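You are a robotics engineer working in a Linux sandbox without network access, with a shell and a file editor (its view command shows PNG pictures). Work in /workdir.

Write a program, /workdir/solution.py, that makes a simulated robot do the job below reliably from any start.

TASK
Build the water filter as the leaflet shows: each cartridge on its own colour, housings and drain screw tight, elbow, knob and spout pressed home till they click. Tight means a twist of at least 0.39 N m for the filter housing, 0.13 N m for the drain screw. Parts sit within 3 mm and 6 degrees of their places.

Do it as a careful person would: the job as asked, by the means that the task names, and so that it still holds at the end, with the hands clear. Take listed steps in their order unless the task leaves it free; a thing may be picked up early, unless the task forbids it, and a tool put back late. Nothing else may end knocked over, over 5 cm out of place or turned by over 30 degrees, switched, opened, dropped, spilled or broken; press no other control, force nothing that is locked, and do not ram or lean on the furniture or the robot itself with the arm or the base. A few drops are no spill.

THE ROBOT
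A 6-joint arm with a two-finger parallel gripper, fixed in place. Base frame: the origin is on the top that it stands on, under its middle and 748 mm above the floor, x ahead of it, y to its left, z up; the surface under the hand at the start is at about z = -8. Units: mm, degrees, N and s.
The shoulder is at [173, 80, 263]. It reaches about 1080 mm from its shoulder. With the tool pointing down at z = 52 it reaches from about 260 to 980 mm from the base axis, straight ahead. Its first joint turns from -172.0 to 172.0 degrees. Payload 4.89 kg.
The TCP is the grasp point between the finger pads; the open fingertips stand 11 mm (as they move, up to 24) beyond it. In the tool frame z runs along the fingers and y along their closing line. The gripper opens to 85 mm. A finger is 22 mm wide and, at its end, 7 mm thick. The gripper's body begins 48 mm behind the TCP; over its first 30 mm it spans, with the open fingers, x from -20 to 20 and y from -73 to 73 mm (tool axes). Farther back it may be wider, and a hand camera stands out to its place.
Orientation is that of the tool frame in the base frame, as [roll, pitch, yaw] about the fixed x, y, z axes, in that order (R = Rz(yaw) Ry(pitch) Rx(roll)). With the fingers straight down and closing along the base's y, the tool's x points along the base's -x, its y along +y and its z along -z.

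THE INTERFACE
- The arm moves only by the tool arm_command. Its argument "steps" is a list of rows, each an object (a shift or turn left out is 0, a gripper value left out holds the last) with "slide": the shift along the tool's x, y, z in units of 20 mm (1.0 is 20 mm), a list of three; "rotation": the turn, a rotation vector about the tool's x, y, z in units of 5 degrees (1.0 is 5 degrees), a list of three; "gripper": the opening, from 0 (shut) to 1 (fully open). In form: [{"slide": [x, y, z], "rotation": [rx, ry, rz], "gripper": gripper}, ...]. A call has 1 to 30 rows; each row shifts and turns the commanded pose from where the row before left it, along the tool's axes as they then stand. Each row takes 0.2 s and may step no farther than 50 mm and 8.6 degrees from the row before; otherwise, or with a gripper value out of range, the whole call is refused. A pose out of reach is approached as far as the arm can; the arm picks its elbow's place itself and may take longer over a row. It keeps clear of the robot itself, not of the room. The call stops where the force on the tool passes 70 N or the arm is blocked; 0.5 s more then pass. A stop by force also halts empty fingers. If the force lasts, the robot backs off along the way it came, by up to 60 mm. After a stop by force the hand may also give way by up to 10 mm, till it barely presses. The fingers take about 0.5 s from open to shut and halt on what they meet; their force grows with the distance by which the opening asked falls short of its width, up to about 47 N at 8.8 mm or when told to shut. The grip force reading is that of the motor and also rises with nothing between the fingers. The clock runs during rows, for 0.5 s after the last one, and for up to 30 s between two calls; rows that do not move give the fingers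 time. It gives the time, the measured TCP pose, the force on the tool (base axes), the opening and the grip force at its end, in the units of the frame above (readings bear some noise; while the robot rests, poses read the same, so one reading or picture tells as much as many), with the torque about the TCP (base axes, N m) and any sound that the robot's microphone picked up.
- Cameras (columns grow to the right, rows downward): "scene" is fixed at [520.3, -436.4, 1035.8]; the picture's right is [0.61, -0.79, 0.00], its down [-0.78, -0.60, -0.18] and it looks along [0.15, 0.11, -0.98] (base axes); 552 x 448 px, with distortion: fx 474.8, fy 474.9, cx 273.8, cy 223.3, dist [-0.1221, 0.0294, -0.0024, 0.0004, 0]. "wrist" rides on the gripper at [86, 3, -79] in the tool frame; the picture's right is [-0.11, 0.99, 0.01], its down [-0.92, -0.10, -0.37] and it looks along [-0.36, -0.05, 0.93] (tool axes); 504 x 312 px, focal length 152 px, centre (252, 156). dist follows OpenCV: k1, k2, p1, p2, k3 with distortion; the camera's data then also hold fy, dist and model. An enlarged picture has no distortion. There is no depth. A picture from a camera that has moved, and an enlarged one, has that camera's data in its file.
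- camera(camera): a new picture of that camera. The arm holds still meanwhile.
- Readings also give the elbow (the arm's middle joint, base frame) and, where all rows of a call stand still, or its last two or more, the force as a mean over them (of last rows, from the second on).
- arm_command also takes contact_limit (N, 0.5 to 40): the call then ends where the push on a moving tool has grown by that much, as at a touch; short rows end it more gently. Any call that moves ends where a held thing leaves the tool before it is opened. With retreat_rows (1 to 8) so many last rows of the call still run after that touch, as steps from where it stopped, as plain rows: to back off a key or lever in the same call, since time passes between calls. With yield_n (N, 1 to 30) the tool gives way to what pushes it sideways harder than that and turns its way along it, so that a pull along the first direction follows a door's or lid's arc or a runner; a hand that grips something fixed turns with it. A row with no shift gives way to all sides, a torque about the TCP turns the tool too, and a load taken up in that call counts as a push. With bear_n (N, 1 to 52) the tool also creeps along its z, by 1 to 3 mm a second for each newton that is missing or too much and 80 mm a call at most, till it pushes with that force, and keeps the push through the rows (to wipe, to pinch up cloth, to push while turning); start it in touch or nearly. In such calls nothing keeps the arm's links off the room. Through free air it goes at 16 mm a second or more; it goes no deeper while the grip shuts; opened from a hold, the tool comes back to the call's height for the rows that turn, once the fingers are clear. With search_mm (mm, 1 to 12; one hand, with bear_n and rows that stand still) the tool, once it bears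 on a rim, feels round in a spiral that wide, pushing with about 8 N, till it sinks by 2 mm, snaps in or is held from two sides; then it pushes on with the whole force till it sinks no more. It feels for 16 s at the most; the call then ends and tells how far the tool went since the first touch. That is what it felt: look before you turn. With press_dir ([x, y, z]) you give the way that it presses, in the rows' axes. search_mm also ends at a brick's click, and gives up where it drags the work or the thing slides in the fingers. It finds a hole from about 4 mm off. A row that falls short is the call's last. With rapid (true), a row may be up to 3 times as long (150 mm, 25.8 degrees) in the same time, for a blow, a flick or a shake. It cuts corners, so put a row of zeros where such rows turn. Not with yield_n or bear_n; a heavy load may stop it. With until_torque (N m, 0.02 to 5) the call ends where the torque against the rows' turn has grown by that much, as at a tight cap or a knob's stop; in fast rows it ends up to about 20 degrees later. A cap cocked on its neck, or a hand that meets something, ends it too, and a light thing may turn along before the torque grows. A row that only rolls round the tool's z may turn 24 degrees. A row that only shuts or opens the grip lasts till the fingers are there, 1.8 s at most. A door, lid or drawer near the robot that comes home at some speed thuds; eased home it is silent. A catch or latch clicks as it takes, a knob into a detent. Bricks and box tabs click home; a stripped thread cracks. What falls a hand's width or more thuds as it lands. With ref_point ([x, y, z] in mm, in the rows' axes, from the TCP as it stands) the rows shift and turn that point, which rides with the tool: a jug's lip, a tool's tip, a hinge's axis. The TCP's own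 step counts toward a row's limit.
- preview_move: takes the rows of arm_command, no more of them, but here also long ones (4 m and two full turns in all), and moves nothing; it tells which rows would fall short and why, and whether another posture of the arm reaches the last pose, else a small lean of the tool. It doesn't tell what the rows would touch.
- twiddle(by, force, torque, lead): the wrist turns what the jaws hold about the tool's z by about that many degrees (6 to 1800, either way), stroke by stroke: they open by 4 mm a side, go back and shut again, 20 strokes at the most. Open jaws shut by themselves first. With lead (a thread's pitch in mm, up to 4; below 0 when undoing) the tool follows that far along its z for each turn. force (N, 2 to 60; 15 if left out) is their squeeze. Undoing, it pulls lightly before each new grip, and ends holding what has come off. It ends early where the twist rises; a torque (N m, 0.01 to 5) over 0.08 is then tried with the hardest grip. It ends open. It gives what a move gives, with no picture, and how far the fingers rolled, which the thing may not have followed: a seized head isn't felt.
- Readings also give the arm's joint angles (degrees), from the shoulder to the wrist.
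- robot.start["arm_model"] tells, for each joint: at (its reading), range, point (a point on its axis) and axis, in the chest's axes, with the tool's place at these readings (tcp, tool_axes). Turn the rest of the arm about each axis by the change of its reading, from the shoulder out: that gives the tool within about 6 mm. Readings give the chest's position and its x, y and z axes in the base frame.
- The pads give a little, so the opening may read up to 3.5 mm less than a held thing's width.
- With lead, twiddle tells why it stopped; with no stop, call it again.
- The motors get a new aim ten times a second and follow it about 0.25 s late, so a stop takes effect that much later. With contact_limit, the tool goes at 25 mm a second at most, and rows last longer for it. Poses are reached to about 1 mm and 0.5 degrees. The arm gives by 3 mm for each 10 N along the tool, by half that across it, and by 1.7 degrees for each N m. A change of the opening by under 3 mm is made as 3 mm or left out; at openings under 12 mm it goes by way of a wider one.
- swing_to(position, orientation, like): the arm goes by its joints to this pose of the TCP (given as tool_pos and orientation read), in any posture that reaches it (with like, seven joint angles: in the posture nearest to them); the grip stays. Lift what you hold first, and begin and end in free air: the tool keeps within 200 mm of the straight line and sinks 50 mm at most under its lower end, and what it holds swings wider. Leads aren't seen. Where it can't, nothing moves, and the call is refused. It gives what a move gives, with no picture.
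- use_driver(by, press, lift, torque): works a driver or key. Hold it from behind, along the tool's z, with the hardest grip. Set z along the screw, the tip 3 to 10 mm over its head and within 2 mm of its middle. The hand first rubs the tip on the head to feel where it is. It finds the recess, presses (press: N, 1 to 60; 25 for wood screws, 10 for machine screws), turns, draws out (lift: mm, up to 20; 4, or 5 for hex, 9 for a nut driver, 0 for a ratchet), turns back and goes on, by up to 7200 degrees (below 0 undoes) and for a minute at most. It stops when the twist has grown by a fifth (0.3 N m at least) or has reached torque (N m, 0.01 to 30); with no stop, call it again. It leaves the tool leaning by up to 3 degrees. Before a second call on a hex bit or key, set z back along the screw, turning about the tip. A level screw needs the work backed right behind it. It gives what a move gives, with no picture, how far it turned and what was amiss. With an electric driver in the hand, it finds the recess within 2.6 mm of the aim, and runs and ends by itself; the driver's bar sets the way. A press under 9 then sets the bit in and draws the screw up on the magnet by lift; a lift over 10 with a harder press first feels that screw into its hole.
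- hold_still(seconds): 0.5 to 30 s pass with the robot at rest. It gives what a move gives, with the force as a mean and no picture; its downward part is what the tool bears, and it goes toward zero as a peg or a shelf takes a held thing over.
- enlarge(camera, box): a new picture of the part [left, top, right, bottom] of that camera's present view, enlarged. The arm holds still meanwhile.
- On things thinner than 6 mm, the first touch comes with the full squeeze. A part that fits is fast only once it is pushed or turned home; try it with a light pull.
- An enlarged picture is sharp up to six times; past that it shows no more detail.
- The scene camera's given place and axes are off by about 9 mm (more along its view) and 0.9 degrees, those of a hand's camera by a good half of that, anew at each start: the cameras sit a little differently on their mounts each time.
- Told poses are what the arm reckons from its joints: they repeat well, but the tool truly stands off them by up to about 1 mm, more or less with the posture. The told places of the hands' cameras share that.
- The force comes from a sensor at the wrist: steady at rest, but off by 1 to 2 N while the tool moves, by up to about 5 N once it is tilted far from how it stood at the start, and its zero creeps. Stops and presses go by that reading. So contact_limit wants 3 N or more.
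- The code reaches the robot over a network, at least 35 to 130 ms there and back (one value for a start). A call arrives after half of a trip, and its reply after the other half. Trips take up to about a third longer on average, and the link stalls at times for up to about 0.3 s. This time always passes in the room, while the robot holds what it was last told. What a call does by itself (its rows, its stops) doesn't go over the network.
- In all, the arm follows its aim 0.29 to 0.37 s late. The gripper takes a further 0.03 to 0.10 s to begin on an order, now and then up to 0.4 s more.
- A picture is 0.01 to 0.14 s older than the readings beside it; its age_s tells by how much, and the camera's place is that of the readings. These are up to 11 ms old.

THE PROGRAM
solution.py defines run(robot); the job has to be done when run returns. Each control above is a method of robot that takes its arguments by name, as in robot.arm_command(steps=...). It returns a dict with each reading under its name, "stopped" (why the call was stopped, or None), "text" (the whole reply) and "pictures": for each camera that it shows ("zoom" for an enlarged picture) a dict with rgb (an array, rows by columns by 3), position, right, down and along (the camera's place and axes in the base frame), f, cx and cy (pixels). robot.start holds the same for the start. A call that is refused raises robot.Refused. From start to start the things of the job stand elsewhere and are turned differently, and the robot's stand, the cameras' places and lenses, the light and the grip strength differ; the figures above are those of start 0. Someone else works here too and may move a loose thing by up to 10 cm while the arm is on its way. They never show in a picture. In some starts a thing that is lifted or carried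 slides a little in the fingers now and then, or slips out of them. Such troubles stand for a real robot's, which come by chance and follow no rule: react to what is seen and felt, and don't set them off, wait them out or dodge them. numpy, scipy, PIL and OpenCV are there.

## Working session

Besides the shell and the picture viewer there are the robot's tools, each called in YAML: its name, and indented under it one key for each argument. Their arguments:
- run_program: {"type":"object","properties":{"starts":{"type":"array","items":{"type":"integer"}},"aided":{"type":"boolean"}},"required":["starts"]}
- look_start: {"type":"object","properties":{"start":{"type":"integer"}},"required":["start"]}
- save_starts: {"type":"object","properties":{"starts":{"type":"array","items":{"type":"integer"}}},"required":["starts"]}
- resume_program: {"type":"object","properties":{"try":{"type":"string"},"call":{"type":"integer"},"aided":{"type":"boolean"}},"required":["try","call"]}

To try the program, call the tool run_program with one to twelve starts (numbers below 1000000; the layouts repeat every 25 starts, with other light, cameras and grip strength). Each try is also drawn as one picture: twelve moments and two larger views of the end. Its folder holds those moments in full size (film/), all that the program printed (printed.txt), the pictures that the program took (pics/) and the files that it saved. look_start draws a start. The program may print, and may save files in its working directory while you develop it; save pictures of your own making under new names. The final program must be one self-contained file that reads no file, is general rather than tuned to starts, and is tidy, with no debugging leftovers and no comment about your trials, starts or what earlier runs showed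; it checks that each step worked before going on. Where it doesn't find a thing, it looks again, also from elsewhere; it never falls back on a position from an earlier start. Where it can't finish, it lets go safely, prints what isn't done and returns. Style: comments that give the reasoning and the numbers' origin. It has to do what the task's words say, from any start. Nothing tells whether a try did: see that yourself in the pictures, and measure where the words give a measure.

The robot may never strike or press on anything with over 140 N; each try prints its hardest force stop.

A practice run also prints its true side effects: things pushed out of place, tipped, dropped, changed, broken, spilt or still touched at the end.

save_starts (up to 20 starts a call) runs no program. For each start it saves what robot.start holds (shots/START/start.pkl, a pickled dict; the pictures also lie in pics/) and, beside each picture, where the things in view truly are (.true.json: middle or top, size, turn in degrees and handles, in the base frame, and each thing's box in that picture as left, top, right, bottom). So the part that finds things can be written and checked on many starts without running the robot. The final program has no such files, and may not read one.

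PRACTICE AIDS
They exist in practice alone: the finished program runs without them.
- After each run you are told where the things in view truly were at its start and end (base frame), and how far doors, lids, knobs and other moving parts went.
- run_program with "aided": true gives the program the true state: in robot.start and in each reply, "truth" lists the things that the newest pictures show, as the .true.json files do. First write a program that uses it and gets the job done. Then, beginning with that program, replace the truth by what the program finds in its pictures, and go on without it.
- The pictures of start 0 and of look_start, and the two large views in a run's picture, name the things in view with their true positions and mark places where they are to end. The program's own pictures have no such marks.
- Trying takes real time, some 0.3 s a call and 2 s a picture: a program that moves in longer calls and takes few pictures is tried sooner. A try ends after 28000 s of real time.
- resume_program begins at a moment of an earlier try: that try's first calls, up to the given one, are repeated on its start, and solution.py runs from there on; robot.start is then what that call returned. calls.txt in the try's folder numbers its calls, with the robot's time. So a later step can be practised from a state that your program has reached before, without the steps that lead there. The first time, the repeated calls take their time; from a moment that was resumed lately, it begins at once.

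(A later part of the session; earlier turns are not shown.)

```bash
cd /workdir; cat src/a_geometry.py src/b_arm.py src/c_parts.py
```

```text
import collections
import functools
import heapq
import itertools
import operator

import cv2
import numpy as np
from scipy import ndimage
from scipy.spatial.distance import cdist
from scipy.spatial.transform import Rotation

# --------------------------------------------------------------------------------------------------
# Geometry. Lengths are in mm and angles in degrees throughout.
# --------------------------------------------------------------------------------------------------

EX, EY, UP = np.eye(3)


def unit(v):
    v = np.asarray(v, float)
    return v / np.maximum(np.linalg.norm(v, axis=-1, keepdims=True), 1e-9)


def dot(a, b):
    return np.einsum('...i,...i', a, b)


def cross(a, b):
    """As np.cross, which is slow for single vectors."""
    return np.array([a[1] * b[2] - a[2] * b[1], a[2] * b[0] - a[0] * b[2], a[0] * b[1] - a[1] * b[0]])


def dist(a, b):
    return float(np.linalg.norm(np.subtract(a, b)))


def turn(vector):
    """The rotation matrix of a rotation vector."""
    return cv2.Rodrigues(np.radians(np.asarray(vector, float)))[0]


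def turn_vector(matrix):
    return np.degrees(Rotation.from_matrix(matrix).as_rotvec())


def level(angle):
    """The level unit vector with that heading."""
    return np.array([np.cos(np.radians(angle)), np.sin(np.radians(angle)), 0.0])


def heading(v):
    return float(np.degrees(np.arctan2(v[1], v[0])))


def wrap(angle):
    return (angle + 180.0) % 360.0 - 180.0


def angle_between(a, b):
    return float(np.degrees(np.arccos(np.clip(unit(a) @ unit(b), -1, 1))))


def swing_onto(a, b):
    """The least rotation that takes direction a to direction b."""
    return turn(unit(cross(a, b)) * angle_between(a, b))


def across(axis):
    """Two unit vectors square to the axis and to each other."""
    u = unit(cross(axis, EX if abs(axis[0]) < 0.9 else EY))
    return u, cross(axis, u)


class Pose:
    """A frame: its origin p, and its axes as the columns of R."""

    def __init__(self, p=(0, 0, 0), R=np.eye(3)):
        self.p, self.R = np.array(p, float), np.array(R, float)
        self.x, self.y, self.z = self.R.T

    def __matmul__(self, other):
        if isinstance(other, Pose):
            return Pose(self @ other.p, self.R @ other.R)
        return np.asarray(other) @ self.R.T + self.p

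    def inverse(self):
        return Pose(-self.R.T @ self.p, self.R.T)

    def local(self, points):
        return (np.asarray(points) - self.p) @ self.R

    def shifted(self, by):
        return Pose(self.p + by, self.R)

    def turned(self, matrix, about=None):
        about = self.p if about is None else about
        return Pose(about + matrix @ (self.p - about), matrix @ self.R)

    def toward(self, other, share):
        return Pose(self.p + share * (other.p - self.p),
                    self.R @ turn(share * turn_vector(self.R.T @ other.R)))

    def angle_to(self, other):
        return float(np.degrees(np.arccos(np.clip((np.sum(self.R * other.R) - 1) / 2, -1, 1))))


# Sight lines that graze a solid by less than this pass it, so that it doesn't hide its own outline.
GRAZE = 0.15


class Rod:
    """A cylinder or cone from a to b (points, or heights on the z axis), perhaps with a bore.

    rims tells which of its ends show as a line in a picture; a clear rod hides nothing; lobes is
    the share by which the radius swells and shrinks, eight times round.
    """

    def __init__(self, a, b, radius, end_radius=None, bore=0.0, rims=(0, 1), clear=False, lobes=0.0):
        self.a, self.b = (v * UP if np.isscalar(v) else np.array(v, float) for v in (a, b))
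        self.radii = np.array([radius, radius if end_radius is None else end_radius], float)
        self.bore, self.rims, self.clear, self.lobes = bore, rims, clear, lobes
        self.length, self.axis = dist(self.a, self.b), unit(self.b - self.a)
        self.middle = (self.a + self.b) / 2
        self.reach = float(np.hypot(self.length / 2, self.radii.max()))

    def placed(self, pose, scale=1.0):
        return Rod(pose @ (self.a * scale), pose @ (self.b * scale), *self.radii * scale,
                   self.bore * scale, self.rims, self.clear, self.lobes)

    def distance(self, points):
        """How far the points are from the solid; below zero inside it."""
        d = points - self.a
        t = d @ self.axis
        r = np.sqrt(np.maximum(dot(d, d) - t * t, 0))
        radial = r - self.radii[0] - np.diff(self.radii) * np.clip(t / self.length, 0, 1)
        if self.bore:
            radial = np.maximum(radial, self.bore - r)
        axial = np.abs(t - self.length / 2) - self.length / 2
        return (np.hypot(np.maximum(radial, 0), np.maximum(axial, 0))
                + np.minimum(np.maximum(radial, axial), 0))

    def hides(self, points, eye):
        """Which points it hides: their sight lines run between its ends, mantle and bore."""
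        if self.clear:
            return np.zeros(len(points), bool)
        start, ray = points - self.a, eye - points
        height, climb = start @ self.axis, ray @ self.axis + 1e-9
        ends = (np.array([[GRAZE], [self.length - GRAZE]]) - height) / climb
        start, ray = start - np.outer(height, self.axis), ray - np.outer(climb, self.axis)
        speed = dot(ray, ray) + 1e-9
        nearest = -dot(start, ray) / speed
        miss = dot(start, start) - nearest ** 2 * speed
        outer, inner = (np.sqrt(np.maximum(radius ** 2 - miss, 0) / speed)
                        for radius in (self.radii.min() - GRAZE, self.bore and self.bore + GRAZE))
        enter = np.maximum(np.maximum(ends.min(axis=0), nearest - outer), 0)
        leave = np.minimum(np.minimum(ends.max(axis=0), nearest + outer), 1)
        return (enter < leave) & ((enter < nearest - inner) | (leave > nearest + inner))

    def circle(self, share, radius, spacing):
        """Points round the axis at that share of the length, and their tangents."""
        u, v = across(self.axis)
        angles = np.linspace(0, 2 * np.pi, max(6, int(2 * np.pi * radius / spacing)), endpoint=False)
        angles = angles[:, None]
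        out, along = np.cos(angles) * u + np.sin(angles) * v, np.cos(angles) * v - np.sin(angles) * u
        return (self.a + share * (self.b - self.a) + radius * (1 - self.lobes * np.cos(8 * angles)) * out,
                along + 8 * self.lobes * np.sin(8 * angles) * out)

    def lines(self, eye, spacing):
        """Points and tangents of its rims and of its two flanks as seen from the eye."""
        for end in self.rims:
            for radius in filter(None, (self.radii[end], self.bore)):
                yield self.circle(end, radius, spacing)
        height = (eye - self.a) @ self.axis
        aside = eye - self.a - height * self.axis
        slope = (self.radii[1] - self.radii[0]) / self.length
        cosine = (self.radii[0] + slope * height) / max(np.linalg.norm(aside), 1e-6)
        # A foreshortened flank gets fewer points, so that it counts as much as it shows.
        count = round(self.length * np.linalg.norm(aside) / dist(eye, self.a) / spacing)
        if abs(cosine) < 1 and count:
            shares = (np.arange(count)[:, None] + 0.5) / count
            for sine in np.sqrt(1 - cosine ** 2) * np.array([-1, 1]):
                out = cosine * unit(aside) + sine * cross(self.axis, unit(aside))
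                first, last = self.a + self.radii[0] * out, self.b + self.radii[1] * out
                yield first + shares * (last - first), np.tile(unit(last - first), (count, 1))

    def skin(self, spacing):
        """Points spread over its mantle and its end faces."""
        shares = np.linspace(0, 1, int(self.length / spacing) + 2)
        rings = [(share, np.interp(share, (0, 1), self.radii)) for share in shares]
        rings += [(end, radius) for end in self.rims
                  for radius in np.arange(self.radii[end] - spacing, self.bore, -spacing)]
        return np.concatenate([self.circle(*ring, spacing)[0] for ring in rings])


class Box:
    """A box between two corners that are given in a frame."""

    def __init__(self, low, high, pose=Pose()):
        self.pose = Pose(pose @ (np.add(low, high) / 2), pose.R)
        self.half = np.abs(np.subtract(high, low)) / 2
        self.middle, self.reach = self.pose.p, float(np.linalg.norm(self.half))

    def placed(self, pose, scale=1.0):
        return Box(-self.half * scale, self.half * scale, pose @ Pose(self.middle * scale, self.pose.R))

    def distance(self, points):
        d = np.abs(self.pose.local(points)) - self.half
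        return np.linalg.norm(np.maximum(d, 0), axis=-1) + np.minimum(d.max(axis=-1), 0)

    def hides(self, points, eye):
        start = self.pose.local(points)
        faces = (np.array([-1, 1])[:, None, None] * (self.half - GRAZE) - start) / (
            self.pose.local(eye) - start + 1e-9)
        return np.maximum(faces.min(axis=0).max(axis=1), 0) < np.minimum(faces.max(axis=0).min(axis=1), 1)


def hidden(points, eye, solids):
    """Which of the points lie behind one of the solids."""
    covered = np.zeros(len(points), bool)
    if len(points):
        rays = unit(points - eye)
        for solid in solids:
            toward = solid.middle - eye
            if toward @ toward - max((rays @ toward).max(), 0) ** 2 < solid.reach ** 2:
                covered |= solid.hides(points, eye)
    return covered


class Shape:
    """A part's solid, made of rods, in the part's own frame."""

    def __init__(self, rods, scale=1.0):
        self.rods = [rod.placed(Pose(), scale) for rod in rods]
        self.skin = np.concatenate([rod.skin(6.0) for rod in self.rods])
        self.middle = (self.skin.min(axis=0) + self.skin.max(axis=0)) / 2
        self.reach = float(np.linalg.norm(self.skin - self.middle, axis=1).max())

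    def outline(self, pose, eye, spacing):
        """Points and tangents of the lines that it shows to the eye when it stands at the pose."""
        eye = pose.local(eye)
        lines = [line for rod in self.rods for line in rod.lines(eye, spacing)]
        points, tangents = (np.concatenate(column) for column in zip(*lines))
        seen = ~hidden(points, eye, self.rods)
        return pose @ points[seen], tangents[seen] @ pose.R.T


# --------------------------------------------------------------------------------------------------
# The arm: kinematics, its bulk, and moves along a list of poses.
# --------------------------------------------------------------------------------------------------

FULL_OPENING = 85.0
PAD_LENGTH, PAD_WIDTH = 37.0, 22.0


class Trouble(Exception):
    """A step didn't work out; the caller looks again and tries anew."""


class Blocked(Trouble):
    """The hand met something where there was thought to be room."""


def tool_axes(azimuth, tilt=0.0):
    """Jaws level, the camera toward azimuth; a tilt above 0 points the fingers that way too."""
    x = level(azimuth)
    return np.column_stack([x, cross(-UP, x), -UP]) @ turn(EY * tilt)


def tip_length(opening):
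    """How far the fingertips stand beyond the TCP: 11 mm open and 24 shut, on links of 57 mm."""
    return float(np.sqrt(57.0 ** 2 - (opening / 2 - 5.5) ** 2) - 32.7)


def beads(a, b, radius, spacing=None):
    """A row of spheres (x, y, z, radius) from a to b."""
    count = int(dist(a, b) / (spacing or radius)) + 2
    return np.c_[np.linspace(a, b, count), np.full(count, radius)]


def carried(pose, spheres):
    return np.column_stack([pose @ spheres[:, :3], spheres[:, 3]])


class Kinematics:
    """Closed-form kinematics of the elbow-up posture that the arm starts in."""

    def __init__(self, start):
        model = start['arm_model']
        points, side = np.array(model['point']), np.array(model['axis'][1])
        self.origin = points[0] + start['chest position']
        self.upper, self.fore = dist(points[0], points[3]), dist(points[3], points[4])
        self.shoulder_offset, self.fore_offset, self.offset = (points[[1, 4, 5]] - points[0]) @ side
        to_tcp = np.array(model['tcp']) - points[5]
        self.link, self.hand = (abs(to_tcp @ model['axis'][joint]) for joint in (5, 6))
        # The third of the seven listed joints is a dummy. The limits keep the arm off its stops
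        # and off its singular postures: the straight elbow and the aligned wrist.
        self.low, self.high = np.delete(np.array(model['range']), 2, axis=0).T + [[4], [-4]]
        self.low[2], self.low[4], self.high[4] = 10.0, 18.0, 162.0

    def joints(self, pose):
        """The joint angles for a pose of the TCP, or None where it is out of reach."""
        centre = pose.p - self.hand * pose.z - self.origin
        radius = np.hypot(*centre[:2])
        if radius < 1.2 * self.offset:
            return None
        q1 = heading(centre) - np.degrees(np.arcsin(self.offset / radius))
        out, side = level(q1), level(q1 + 90)
        pitch = np.arctan2(-pose.z @ out, -pose.z[2])
        link = np.cos(pitch) * out - np.sin(pitch) * UP
        u, z = (centre - self.link * link) @ np.c_[out, UP]
        cosine = (u * u + z * z - self.upper ** 2 - self.fore ** 2) / (2 * self.upper * self.fore)
        if abs(cosine) > 1:
            return None
        q3 = np.arccos(cosine)
        q2 = np.arctan2(u, z) - np.arctan2(self.fore * np.sin(q3), self.upper + self.fore * cosine)
        q5 = np.arccos(np.clip(pose.z @ side, -1, 1))
        q6 = np.arctan2(pose.y @ link, -pose.x @ link)
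        q = np.r_[q1, np.degrees([q2, q3, q2 + q3 - pitch, q5, q6])]
        return q if np.all((q >= self.low) & (q <= self.high)) else None

    def chain(self, q):
        """The elbow, the three points of the wrist, and the pose of the TCP."""
        out, side = level(q[0]), level(q[0] + 90)
        a, b, pitch = np.radians([q[1], q[1] + q[2], q[1] + q[2] - q[3]])
        elbow = self.origin + self.fore_offset * side + self.upper * (np.sin(a) * out + np.cos(a) * UP)
        first = elbow + self.fore * (np.sin(b) * out + np.cos(b) * UP)
        second = first + (self.offset - self.fore_offset) * side
        link = np.cos(pitch) * out - np.sin(pitch) * UP
        third = second + self.link * link
        z = turn(-link * q[4]) @ side
        R = np.column_stack([-link, cross(link, z), z]) @ turn(UP * q[5])
        return (elbow, first, second, third), Pose(third + self.hand * z, R)

    def bulk(self, q):
        """Forearm and wrist as spheres, and upper arm and forearm as rods for the hand to avoid."""
        (elbow, first, second, third), pose = self.chain(q)
        side = level(q[0] + 90)
        # Each wrist housing juts out behind its joint.
        spheres = [beads(elbow, first, 48), beads(first - 20 * side, second, 48, 30),
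                   beads(second - 25 * unit(third - second), third, 48, 30),
                   beads(third - 25 * pose.z, third, 48, 30)]
        upper = self.origin + self.shoulder_offset * side, elbow + (self.shoulder_offset - self.fore_offset) * side
        return np.concatenate(spheres), [Rod(*upper, 65), Rod(elbow, first, 50)]


@functools.lru_cache
def hand_spheres(opening, lens):
    """The hand as spheres in the tool frame, as measured in pictures of it from two sides."""
    half, tip = opening / 2, tip_length(opening)
    finger = [beads((x, half + 3.5, tip - 3.5), (x, half + 3.5, tip - 36), 3.8, 5) for x in (-7.5, 0, 7.5)]
    finger += [beads((0, half + 8, tip - 13), (0, half + 8, tip - 40), 7)]
    for x in (-7, 7):
        finger += [beads((x, half + 9, tip - 47), (x, half + 26, tip - 50), 8.5),
                   beads((x, half + 26, tip - 50), (x, 58 + opening / 10, -68 - opening / 4), 8.5),
                   beads((1.6 * x, half + 9, tip - 47), (1.6 * x, 13, -80), 8)]
    finger = np.concatenate(finger)
    camera = lens.p - 16 * lens.z
    return np.concatenate([
        finger, finger * (1, -1, 1, 1),
        beads((0, -12, -70), (0, 12, -70), 22, 12), beads((0, -24, -88), (0, 24, -88), 23, 16),
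        beads((0, 0, -128), (0, 0, -220), 42, 20), beads((-38, 0, -102), (-38, 0, -110), 26),
        beads(camera - 5 * lens.x, camera + 5 * lens.x, 22), beads(camera, (38, 0, -122), 14)])


class Arm:
    """Moves the robot and keeps its latest readings."""

    def __init__(self, robot):
        self.robot = robot
        self.kinematics = Kinematics(robot.start)
        self.heard = ''
        self.note(robot.start)
        # Rows add up from the commanded pose, which under load is not the measured one.
        self.aim = self.pose

    def note(self, reply):
        self.pose = Pose(reply['tool_pos'],
                         Rotation.from_euler('xyz', reply['orientation'], degrees=True).as_matrix())
        self.q = np.delete(np.array(reply['joint angles'], float), 2)
        self.force = np.array(reply['contact_force'], float)
        self.torque = np.array(reply['wrist_torque'], float)
        self.opening, self.squeeze = reply['grip_width'], reply['grasp_force']
        self.stopped = reply['stopped']
        self.heard += str(reply.get('heard', ''))

    def command(self, rows, **options):
        self.note(self.robot.arm_command(steps=rows, **options))

    def unloaded(self):
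        """In free air the tool is where it was told to be."""
        self.aim = self.pose

    def trim(self):
        """Have the next move make up for most of the arm's miss; the rest is chance, and doesn't repeat."""
        self.aim = self.aim.toward(self.pose, 0.6)

    def follow(self, goals, step=40.0, swing=7.0, **options):
        """Go straight from pose to pose, by at most step and swing a row. False if stopped.

        A number among the poses sets the opening.
        """
        rows, way = [], [self.aim]
        for goal in goals:
            start = way[-1]
            if not isinstance(goal, Pose):
                rows.append({'gripper': float(np.clip(goal / FULL_OPENING, 0, 1))})
                way.append(start)
                continue
            count = max(1, int(np.ceil(max(dist(start.p, goal.p) / step, start.angle_to(goal) / swing) - 1e-3)))
            for k in range(count):
                here, there = way[-1], start.toward(goal, (k + 1) / count)
                rows.append({'slide': (here.local(there.p) / 20).round(6).tolist(),
                             'rotation': (turn_vector(here.R.T @ there.R) / 5).round(6).tolist()})
                way.append(there)
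        for first in range(0, len(rows), 30):
            leg = way[first:first + 31]
            self.command(rows[first:first + 30], **options)
            self.aim = leg[-1]
            if self.stopped:
                # A stop leaves the commanded pose on the path, as far along as the tool got.
                fine = [a.toward(b, share) for a, b in zip(leg, leg[1:]) for share in np.linspace(0, 1, 21)]
                self.aim = min(fine, key=lambda at: dist(at.p, self.pose.p) + at.angle_to(self.pose))
                return False
        return True

    def shift(self, by, **options):
        return self.follow([self.aim.shifted(by)], **options)

    def screwing(self, angle, advance=0.0):
        """Poses that roll the tool on by that angle, and advance it along its z."""
        shares = np.linspace(0, 1, 2 + int(abs(angle) / 120))[1:]
        return [self.aim @ Pose(share * advance * UP, turn(share * angle * UP)) for share in shares]

    def grip(self, opening):
        self.follow([opening, self.aim])

    def rest(self):
        """Stand still for a moment: only then do force and torque read true."""
        self.command([{}, {}])

    def bear(self, force, **options):
        """Press straight down. Giving way to the sides keeps the arm's flexing from dragging the base."""
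        self.command([{}] * 4, bear_n=force, press_dir=(-self.pose.R[2]).tolist(), **(options or {'yield_n': 2}))
        self.unloaded()


# --------------------------------------------------------------------------------------------------
# The kit. Its sizes were measured in close pictures and are given for a base plate 240 mm long;
# the whole kit scales with the plate, which is measured anew each time.
# --------------------------------------------------------------------------------------------------

PLATE = Box((-120, -60, 0), (120, 60, 26.6))
PLATE_TOP, DISC_TOP, PORT_TOP, BOSS_TOP = 26.6, 37.2, 38.1, 42.0
BOSS_PITCH, BOSS_RADIUS = 76.0, 22.4
BOSSES = [np.array([x, 23.73, 0]) for x in (0, -BOSS_PITCH, BOSS_PITCH)]
PORTS = [np.array([x, -39.69, 0]) for x in (-100, -38, 38, 100)]
BOSS_RODS = [Rod(PLATE_TOP, BOSS_TOP, 22.0, bore=19.1, rims=(1,)),
             Rod(DISC_TOP - 0.4, DISC_TOP, 16.8, bore=10.0, rims=(1,))]
PORT_RODS = [Rod(PLATE_TOP, PORT_TOP, 9.45, rims=(1,))]
BASE_RODS = ([rod.placed(Pose(at)) for at in BOSSES for rod in BOSS_RODS]
             + [rod.placed(Pose(at)) for at in PORTS for rod in PORT_RODS])

# The rings wait on a ridge, the tubes and the spout in a rack; heights are over the table.
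RIDGE_TOP = 10.6
RACK = Box((-113, -57, 0), (113, 57, 15.3))
RACK_TUBES = np.array([(x, -36.5, 3.3) for x in (-93, -31, 31)])
RACK_SPOUT = np.array([93.5, 0, 6.0])

# A leaflet is a board that leans back, with a scale of its own.
BOARD_WIDTH, BOARD_HEIGHT, BOARD_LEAN = 389.0, 279.0, 30.0

# The fingertips reach this far beyond the point at which a part is gripped.
GRIP_DEPTH = 8.0


def lying(height, roll=0.0):
    """A part's pose on its side, its axis along x at that height."""
    return Pose(height * UP, turn(EY * 90) @ turn(UP * roll))


def tipped(height, angle):
    """A part's pose when tipped over by that angle, its foot at that height."""
    return Pose(height * UP, turn(EY * angle))


class Kind:
    """A kind of part, in its own frame: z up its axis from its foot.

    tone: how it stands out in a picture, at the height and radius that core gives.
    rests: its poses on a flat top, the usual ones first.
    grips: (x, z, width, closing) for the point between the pads and their closing line, None where
    any across the axis will do; the better ones first.
    heights: of its foot over the table where it meets its seat, where it comes to rest in it, and
    when it is home.
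    period: the turn about z after which it looks the same, 0 if it is round.
    """

    def __init__(self, name, rods, tone, core, rests, grips, heights, period=0, two_ended=False):
        self.name, self.rods, self.tone, self.core = name, rods, tone, core
        self.rests, self.grips, self.period, self.two_ended = rests, grips, period, two_ended
        self.entry, self.rest, self.home = heights


def cartridge(colour, tone):
    return Kind(colour + ' cartridge', [Rod(0, 81.5, 18, bore=6.8)], tone, (78, 10), [Pose(), lying(18)],
                [(0, 70, 36, None), (0, 58, 36, None)], (TUBE_TOP, DISC_TOP, DISC_TOP), two_ended=True)


TUBE_TOP = PLATE_TOP + 95
PUSH_FIT = (PORT_TOP, 29.6, 27.6)
HOOK = [(22.2 - 22.2 * np.cos(a), 0, 100.3 + 22.2 * np.sin(a)) for a in np.linspace(0, np.pi, 7)]

# A ring is pinched by its wall. The inner finger can't pass the boss, so it falls the last bit.
RING = Kind('seal ring', [Rod(1.05, 3.45, 26.2, bore=22.8)], 'red', (2.3, 24.5), [Pose()],
            [(23.6, GRIP_DEPTH + 0.7, 5.2, EX)], (BOSS_TOP, BOSS_TOP + 1, PLATE_TOP), two_ended=True)
TUBE = Kind('core tube', [Rod(0, 95, 6.05, bore=3.75)], None, (48, 0), [Pose(), lying(6)],
            [(0, 82, 12.2, None), (0, 66, 12.2, None)], (DISC_TOP, PLATE_TOP, PLATE_TOP), two_ended=True)
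CARTRIDGES = [cartridge('white', 'light'), cartridge('black', 'dark'), cartridge('orange', 'yellow')]
HOUSING = Kind('housing', [Rod(0, 12.5, 26.3, bore=23.4), Rod(12.5, 92, 25.4, rims=(), clear=True),
                           Rod(92, 96.7, 25.4, 19, rims=(), clear=True), Rod(96.7, 108.4, 16.3),
                           Rod(108.4, 110, 16.3, 13, rims=(), clear=True)],
               'light', (103, 5), [Pose(), lying(25.8), tipped(110, 180)],
               [(0, 108.5, 33.2, None), (0, 76, 50.6, None), (0, 55, 50.6, None)], (TUBE_TOP, 37.5, 30.7))
SCREW = Kind('drain screw', [Rod(0, 10.1, 4.5, rims=(0,)), Rod(10.1, 22.2, 10)], 'yellow', (16, 3),
             [Pose(), lying(10), tipped(2.7, 56), tipped(23, 180)],
             [(0, 22, 19.8, None), (0, 17, 19.8, None), (0, 11, 19.8, None), (0, 11.3, 22.6, UP)], (PORT_TOP, 34.7, 27.6))
KNOB = Kind('knob', [Rod(0, 10.9, 4.5, rims=(0,)), Rod(10.9, 24.8, 12, lobes=0.05),
                     Rod(24.8, 27.2, 12, 10.2, rims=(1,), lobes=0.05)], 'dark', (18, 3),
            [Pose(), lying(12.2), tipped(2.6, 51), tipped(27.2, 180)], 
            [(0, 22, 24.7, EX), (0, 13.6, 24.7, EX), (0, 13.6, 27.2, UP)], PUSH_FIT, period=45)
# On its side the elbow rolls by 6 degrees, till its outlet touches the table.
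ELBOW = Kind('elbow', [Rod(0, 10.2, 4.5, rims=(0,)), Rod(10.2, 31, 8.1, rims=(0,)), Rod(31, 33.6, 8.1, 5.4),
                       Rod((0, 0, 24.5), (18.9, 0, 24.5), 6.3, rims=(1,))], 'light', (23, 2),
             [lying(7.7, 84), lying(7.7, -84), tipped(2, 48), tipped(33.6, 180), tipped(18.9, 90), Pose()],
             [(5.4, 24.5, 28.5, EX), (0, 24.5, 16.2, EY), (5.4, 17, 28.5, EX), (2, 16.8, 33.6, UP)], PUSH_FIT, period=360)
SPOUT = Kind('spout', [Rod(0, 10, 4.5, rims=(0,)), Rod(10, 35, 7.9), Rod(35, 100.3, 4.25, rims=())]
             + [Rod(a, b, 4.25, rims=()) for a, b in zip(HOOK, HOOK[1:])]
             + [Rod(HOOK[-1], (44.4, 0, 91), 4.25, rims=(1,))], None, (60, 0),
             [lying(7, 86), lying(7, -86)],
             [(0, 100, 8.5, EY), (0, 82, 8.5, None), (0, 62, 8.5, None)], PUSH_FIT, period=360)
```

```bash
cd /workdir; cat src/e_search.py src/f_bench.py
```

```text
# How freely a fit may shift and turn a thing along and about x, y and z:
FLAT = (9, 9, 0.01, 0.01, 0.01, 5)  # a large one, flat on the table
RESTING = (9, 9, 0.3, 0.3, 0.3, 20)  # a part on a top of known height
SEATED = (0.8, 0.8, 6, 2, 2, 20)  # a part in its seat
SLIPPED = (3, 0.4, 4, 1, 10, 2)  # a part between the pads, in the tool's axes
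LOOSE = (9, 9, 5, 6, 6, 20)


def colour_at(shots, points, solids=()):
    """The median colour of those of the points that the pictures show."""
    colours = np.concatenate([
        shot.colours(shot.project(points[shot.shows(points) & ~hidden(points, shot.eye, solids)])) for shot in shots])
    return np.median(colours, axis=0) if len(colours) else np.full(3, np.nan)


def has_tone(colour, tone):
    """Whether a colour, as a share of white, can be of that tone; the bounds are wide on purpose."""
    red, green, blue = colour
    return {None: True, 'dark': max(colour) < 0.38, 'red': green < 0.68 * red,
            'yellow': blue < 0.8 * green and green < 1.05 * red,
            'light': min(colour) > 0.38 and max(colour) < 1.4 * min(colour)}[tone]


class Part:
    """One part of the kit, and where it was last seen."""

    def __init__(self, kind, scale, pose=None):
        self.kind, self.scale, self.pose = kind, scale, pose
        self.shape = Shape(kind.rods, scale)
        self.jutting = self.shape.skin[(self.shape.skin[:, 0] > 12 * scale) & (kind.period == 360)]
        self.failed_grasps = []
        self.at, self.facing = None, 0.0  # its place on the base, and its heading there
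        self.seated = self.fast = False  # whether it is in that place; whether it has clicked or is tight
        self.proud = np.inf  # how far it stands above where it is when home

    @property
    def middle(self):
        return self.pose @ self.shape.middle

    def solids(self, pose=None):
        return [rod.placed(pose or self.pose) for rod in self.shape.rods]

    def twins(self, pose):
        """The poses in which it looks as in this one, as far as they matter to where it is gripped."""
        if self.kind in (RING, KNOB):
            return [pose @ Pose(R=turn(UP * spin)) for spin in range(0, 360, self.kind.period or 15)]
        return [pose] + [pose @ tipped(2 * self.shape.middle[2], 180)] * self.kind.two_ended

    def rests(self):
        return [Pose(rest.p * self.scale, rest.R) for rest in self.kind.rests]

    def colour(self, pose, shots, solids):
        skin = np.concatenate([rod.skin(3.0) for rod in self.shape.rods if not rod.clear])
        return colour_at(shots, pose @ skin, list(solids) + [rod.placed(pose) for rod in self.shape.rods])

    def search(self, rest, places, shots, solids, white):
        """(merit, pose) for where it may rest in that way on one of the places."""
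        kind, shape = self.kind, self.shape
        # The part turns about its core, so that the colour there holds for every heading.
        height, radius = np.multiply(kind.core, self.scale)
        core = rest @ (height * UP)
        rest = rest.shifted(core * (-1, -1, 0))
        if kind.tone:
            ring = core[2] * UP + radius * np.array([level(angle) for angle in range(0, 360, 72)])
            contrast = standing_out(shots, kind.tone, places, ring, solids)
            patches = [places[np.linalg.norm(places - places[seed], axis=1) < 16]
                       for seed in best_apart(contrast, places, 24, 8 + len(places) // 2500)]
        else:
            cells = np.unique(places[:, :2] // 80, axis=0, return_inverse=True)[1].ravel()
            patches = [places[cells == cell] for cell in range(cells.max() + 1)]
        # Headings are tried so closely that no end of the part is off by more than 4 mm.
        sweep = np.linalg.norm((rest @ shape.skin)[:, :2], axis=1).max()
        round_from_above = abs(rest.z[2]) > 0.9 and kind.period < 360
        yaws = [0] if round_from_above else np.arange(0, 360, np.degrees(8 / sweep))
        guesses = []
        for patch in patches:
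            middle = patch.mean(axis=0)
            poses = [Pose(middle, turn(UP * yaw)) @ rest for yaw in yaws]
            near = in_the_way(solids, shots, middle, 2 * shape.reach + 20)
            if kind.tone and len(poses) > 30:
                # A long part's other end has the same tone, which rules most headings out.
                ends = np.array([pose @ shape.rods[0].circle(0.4, 0.9 * shape.rods[0].radii[0], 15)[0]
                                 for pose in poses])
                contrast = standing_out(shots, kind.tone, ends.reshape(-1, 3), np.zeros((1, 3)), near)
                poses = [poses[k] for k in np.argsort(-contrast.reshape(len(poses), -1).mean(axis=1))[:12]]
            scores = np.array([line_scores(shape, pose, patch - middle, shots, near) for pose in poses])
            for place in best_apart(scores.max(axis=0), patch, 32, 2):
                guesses.append((scores[:, place].max(), poses[scores[:, place].argmax()].shifted(patch[place] - middle)))
        scores, poses = zip(*guesses) if guesses else ((), ())
        for best in best_apart(scores, np.reshape([pose @ shape.middle for pose in poses], (-1, 3)), 10, 10):
            pose, share = fit(shape, poses[best], shots, RESTING, 4.0, solids)
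            if has_tone(self.colour(pose, shots, solids) / white, kind.tone):
                # A single view doesn't tell how high a thing is, so it is easier to deceive.
                yield share * min(0.6 * sum(shot.shows(pose @ shape.middle) for shot in shots), 1), pose


def best_apart(scores, points, gap, count):
    """The numbers of the best-scoring points that lie at least that far apart."""
    scores = np.array(scores, float)
    for _ in range(count):
        if scores.any():
            best = scores.argmax()
            scores[np.linalg.norm(points - points[best], axis=1) < gap] = 0
            yield best


def in_the_way(solids, shots, centre, radius):
    """Those of the solids that may hide some of a ball in one of the pictures."""
    lines = np.concatenate([np.linspace(centre, shot.eye, 30) for shot in shots])
    return [solid for solid in solids if solid.distance(lines).min() < radius + 12]


def find_boards(shots, table, white):
    """The leaflets as boxes that take in the stand behind them.

    Any long straight edge may be a board's foot; it is one where, all round the rim, the paper is
    nearly white and lighter than what lies beyond.
    """
    corners = np.array([(x * BOARD_WIDTH / 2, 0, z * BOARD_HEIGHT) for x, z in ((-1, 0), (1, 0), (1, 1), (-1, 1))])
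    sides = list(zip(corners, np.roll(corners, -1, axis=0)))
    rim = np.concatenate([np.linspace(a, b, 14)[1:-1] for a, b in sides])
    inward = np.repeat([4 * cross(unit(b - a), EY) for a, b in sides], 12, axis=0)
    light = [cv2.dilate(np.log(TONES['light'](*cv2.split(shot.rgb / white)) + 0.05), np.ones((3, 3), np.uint8))
             for shot in shots]

    def merits(pose, size, shifts, first=None):
        total, count = 0.0, 30
        for shot, image in zip(shots, light):
            inner, outer = (pose @ (size * rim + side * inward)[:first] + shifts[:, None] for side in (1, -1))
            seen = shot.shows(inner) & shot.shows(outer)
            paper, beyond = sample(image, shot.project(inner)), sample(image, shot.project(outer))
            votes = np.where(paper > np.log(0.68), np.clip((paper - beyond) / 0.3, -0.5, 1), -0.5)
            total, count = total + (seen * votes).sum(axis=1), count + seen.sum(axis=1)
        return total / count

    feet = []
    for shot, image in zip(shots, light):
        lines = cv2.createLineSegmentDetector(scale=0.5).detect((200 + 75 * image).clip(0, 255).astype(np.uint8))[0]
        for rays in shot.rays(np.reshape([] if lines is None else lines, (-1, 2, 2))):
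            a, b = shot.eye + rays * (table + 2 - shot.eye[2]) / rays[:, 2:]
            if rays[:, 2].max() < -0.4 and 80 < dist(a, b) < 1.5 * BOARD_WIDTH:
                along = unit(b - a) * np.sign(cross(b - a, a - shot.eye)[2])
                pose = Pose((a + b) / 2, turn(UP * heading(along)) @ turn(-EX * BOARD_LEAN))
                feet.append((merits(pose, dist(a, b) / BOARD_WIDTH, np.zeros((1, 3)), 12)[0], pose))
    guesses, boards = [], []
    for _, pose in sorted(feet, key=lambda foot: -foot[0])[:16]:
        shifts = np.outer(np.arange(-200, 201, 5), pose.x)
        for size in np.arange(0.9, 1.35, 0.02):
            scores = merits(pose, size, shifts)
            guesses.append((scores.max(), pose.shifted(shifts[scores.argmax()]), size))
    for merit, pose, size in sorted(guesses, key=lambda guess: -guess[0]):
        board = Box(size * corners[0], size * corners[2] + 100 * EY, pose)
        if merit > 0.26 and all(dist(board.middle, other.middle) > BOARD_WIDTH for other in boards):
            boards.append(board)
            board.merit = merit  # DEV
    return boards


# --------------------------------------------------------------------------------------------------
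# The bench: what is known to stand where.
# --------------------------------------------------------------------------------------------------

# Tall parts come first, so that what they hide is allowed for when the others are sought.
KIT = [(TUBE, 3), (SPOUT, 1), (RING, 3)] + [(kind, 1) for kind in CARTRIDGES[::-1]] + [
    (HOUSING, 3), (KNOB, 1), (SCREW, 1), (ELBOW, 1)]
BENCH_RADIUS = 620.0  # how far round the base they are sought
PLAIN = 0.48  # a part plainly shows where this share of its outline does; a lookalike gives up to 0.44


class Bench:
    def __init__(self):
        self.base = self.centre = self.rack = self.ridge = self.white = None
        self.scale, self.table, self.right_end = 1.0, 0.0, 0.0
        self.boards, self.walls, self.discs, self.parts = [], [], [], []
        self.held = self.hold = None  # the part in the jaws, and its pose in the tool frame

    def set_up(self, base, scale, shots):
        self.base, self.centre, self.scale, self.table = base, base.p, scale, base.p[2]
        # The flat tops of the ports tell what white looks like in this light.
        self.white = colour_at(shots, np.array([self.on_base(port + 7.5 * level(angle), PORT_TOP)
                                                for port in PORTS for angle in (0, 120, 240)]))
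        self.boards = find_boards(shots, self.table, self.white)

    def disc_colours(self, shots):
        """The kind of cartridge for each boss: the order in which the discs best show their tones."""
        discs = [np.array([self.on_base(at + 13.4 * level(angle), DISC_TOP) for angle in range(0, 360, 15)])
                 for at in BOSSES]
        logs = [np.log(colour_at(shots, disc, self.solids()) + 8) for disc in discs]
        return max(itertools.permutations(CARTRIDGES),
                   key=lambda kinds: sum(TONES[kind.tone](*log) for kind, log in zip(kinds, logs)))

    def on_base(self, at, height):
        return self.base @ (self.scale * (at + height * UP))

    def seat(self, part, height):
        """The part's pose in its place on the base, with its foot at that height."""
        return Pose(self.on_base(part.at, height), self.base.R @ turn(UP * part.facing))

    def assembly(self):
        """The shape of the base with all that is on it."""
        return Shape([rod.placed(Pose(), self.scale) for rod in BASE_RODS]
                     + [rod.placed(self.base.inverse()) for part in self.parts if part.seated for rod in part.solids()])

    def move_base(self, pose):
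        for part in self.parts:
            if part.seated:
                part.pose = pose @ self.base.inverse() @ part.pose
        self.base = pose

    def tops(self):
        """The flat things that a part can rest on, beside the table."""
        plate = self.base and PLATE.placed(self.base, self.scale)
        return [top for top in (plate, self.rack, self.ridge) if top]

    def solids(self, without=None):
        """All that can hide a part."""
        return (self.boards + self.tops() + [rod.placed(self.base, self.scale) for rod in BASE_RODS if self.base]
                + [solid for part in self.parts if part is not without and part.pose for solid in part.solids()])

    def obstacles(self, without=None):
        """All that the arm can hit: also the table, the walls, and the robot's own stand and foot."""
        return self.solids(without) + self.walls + [
            Box((-2000, -2000, -2000), (2000, 2000, self.table)), Box((-160, -160, -20), (160, 160, 0)),
            Rod((60, 0, 0), (60, 0, 350), 90)]

    def place_walls(self):
        """The bench is in a corner. The walls are taken to stand as near as the things on it allow."""
        if self.boards and self.rack:
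            board = min(self.boards, key=lambda board: dist(board.middle, self.centre))
            frame = Pose(board.pose @ (board.half * (0, -1, 1)), turn(UP * heading(board.pose.x)))
            things = [self.rack.middle + 60 * frame.x] + [part.middle for part in self.parts if part.pose]
            self.right_end = max(self.right_end, frame.local(things)[:, 0].max() + 70)
            self.walls = [Box((-2000, 0, -2000), (2000, 500, 2000), frame),
                          Box((self.right_end, -2000, -2000), (self.right_end + 500, 2000, 2000), frame)]

    def floor_at(self, point):
        """The height of the table or the flat top under the point; the ridge is too narrow to count."""
        under = np.r_[point[:2], self.table + 1]
        return max([self.table] + [top.middle[2] + top.half[2] for top in self.tops()
                                   if top is not self.ridge and top.distance(under) < 0])

    def places(self, centre, radius):
        """Points on the table, or on what stands flat on it, where a part may be."""
        places = ground_grid(centre, radius, self.table)
        for board in self.boards:
            local = board.pose.local(places)
            places = places[(local[:, 1] < -board.half[1]) | (np.abs(local[:, 0]) > board.half[0])]
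        for top in self.tops():
            places[top.distance(places + UP) < 0, 2] = top.middle[2] + top.half[2]
        return places

    def spare_poses(self, part):
        """The part's usual rests on a roomy spot within easy reach. Other work lies farther from the base."""
        spots = ground_grid(self.centre, 290, self.table, 15)
        room = np.min([solid.distance(spots + 5 * UP) for solid in self.solids(part)], axis=0)
        # The base gets more room than the rest, because it grows tall.
        room = np.minimum(room, self.tops()[0].distance(spots) - 40)
        spot = spots[np.argmax(np.minimum(room, 100) - 0.3 * np.abs(np.linalg.norm(spots, axis=1) - 600))]
        return [rest.shifted(spot - (rest @ part.shape.middle) * (1, 1, 0)) for rest in part.rests()[:2]]

    def ways_to_rest(self, part, places):
        """(rest, places) for how and where the part may be, first as it comes and then after a fall."""
        kind, scale = part.kind, self.scale
        on_table = np.c_[places[:, :2], np.full(len(places), self.table)]
        if kind is RING:
            yield Pose(), on_table + scale * RIDGE_TOP * UP
        elif kind is TUBE:
            yield Pose(), on_table + scale * RACK_TUBES[0, 2] * UP
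        elif kind is SPOUT and self.rack:
            # Its hole is at one end of the rack, and it leans toward its hook there.
            ends = np.abs(self.rack.pose.local(on_table))[:, :2] - scale * RACK_SPOUT[:2]
            yield tipped(0, 4), on_table[np.hypot(*ends.T) < 14] + scale * RACK_SPOUT[2] * UP
        for rest in part.rests():
            yield rest, places

    def candidates(self, part, shots, places, wanted=1):
        """Where the part may be, as (merit, pose), the likeliest first."""
        solids, finds, kept = self.solids(part), [], []
        for rest, spots in self.ways_to_rest(part, places):
            if len(spots) and sum(merit > PLAIN * (1 if part.kind.tone else 0.7) for merit, _ in kept) < wanted:
                finds += part.search(rest, spots, shots, solids, self.white)
            taken, kept = [other.middle for other in self.parts if other is not part and other.pose], []
            for merit, pose in sorted(finds, key=lambda find: -find[0]):
                inside = np.any([solid.distance(pose @ part.shape.skin) < -1.5 for solid in solids], axis=0)
                if inside.mean() < 0.25 and all(dist(pose @ part.shape.middle, point) > 20 for point in taken):
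                    kept.append((merit, pose))
                    taken.append(pose @ part.shape.middle)
        self.log.append((part.kind, kept))  # DEV
        return kept

    log = []  # DEV

    def take_stock(self, shots):
        """Find the kit's parts round the base. One that doesn't show gets no pose for now."""
        for kind, count in KIT:
            places = self.places(self.base.p, BENCH_RADIUS)
            parts = [Part(kind, self.scale) for _ in range(count)]
            finds = self.candidates(parts[0], shots, places, 1 if kind is TUBE else count)
            poses = [pose for merit, pose in finds if merit > 0.22]
            if kind is TUBE:
                poses = self.find_rack(poses, shots) or poses
            for part, pose in zip(parts, poses):
                part.pose = pose
            self.parts += parts
            if kind is RING and len(poses) > 1:
                self.ridge = self.ridge_under([pose.p for pose in poses[:count]])
        self.place_walls()

    def find_rack(self, tubes, shots):
        """Place the rack by any two of its row of tubes, which is on its far side. Gives the row."""
        shape = Shape([TUBE.rods[0].placed(Pose(at)) for at in RACK_TUBES], self.scale)
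        slots, finds = RACK_TUBES * self.scale, []
        for (a, b), (first, second) in itertools.product(itertools.permutations(tubes, 2),
                                                         itertools.combinations(slots, 2)):
            if abs(dist(a.p, b.p) - dist(first, second)) < 6 and cross(a.p - self.base.p, b.p - a.p)[2] > 0:
                axes = turn(UP * heading(b.p - a.p))
                finds.append(fit(shape, Pose(a.p - axes @ first, axes), shots, FLAT))
        pose, share = max(finds, key=lambda find: find[1], default=(None, 0))
        self.rack_merit = sorted({round(find[1], 2) for find in finds})[::-1]  # DEV
        if share < 0.25:
            return []
        self.rack = RACK.placed(pose, self.scale)
        return [Pose(pose @ slot) for slot in slots]

    def ridge_under(self, feet):
        """The ridge is some 20 mm wide and runs through the row of rings."""
        a, b = max(itertools.combinations(feet, 2), key=lambda pair: dist(*pair))
        half = dist(a, b) / 2 + 40
        frame = Pose(np.r_[(a + b)[:2] / 2, self.table], turn(UP * heading(b - a)))
        return Box((-half, -13, 0), (half, 13, RIDGE_TOP * self.scale - 1), frame)
```

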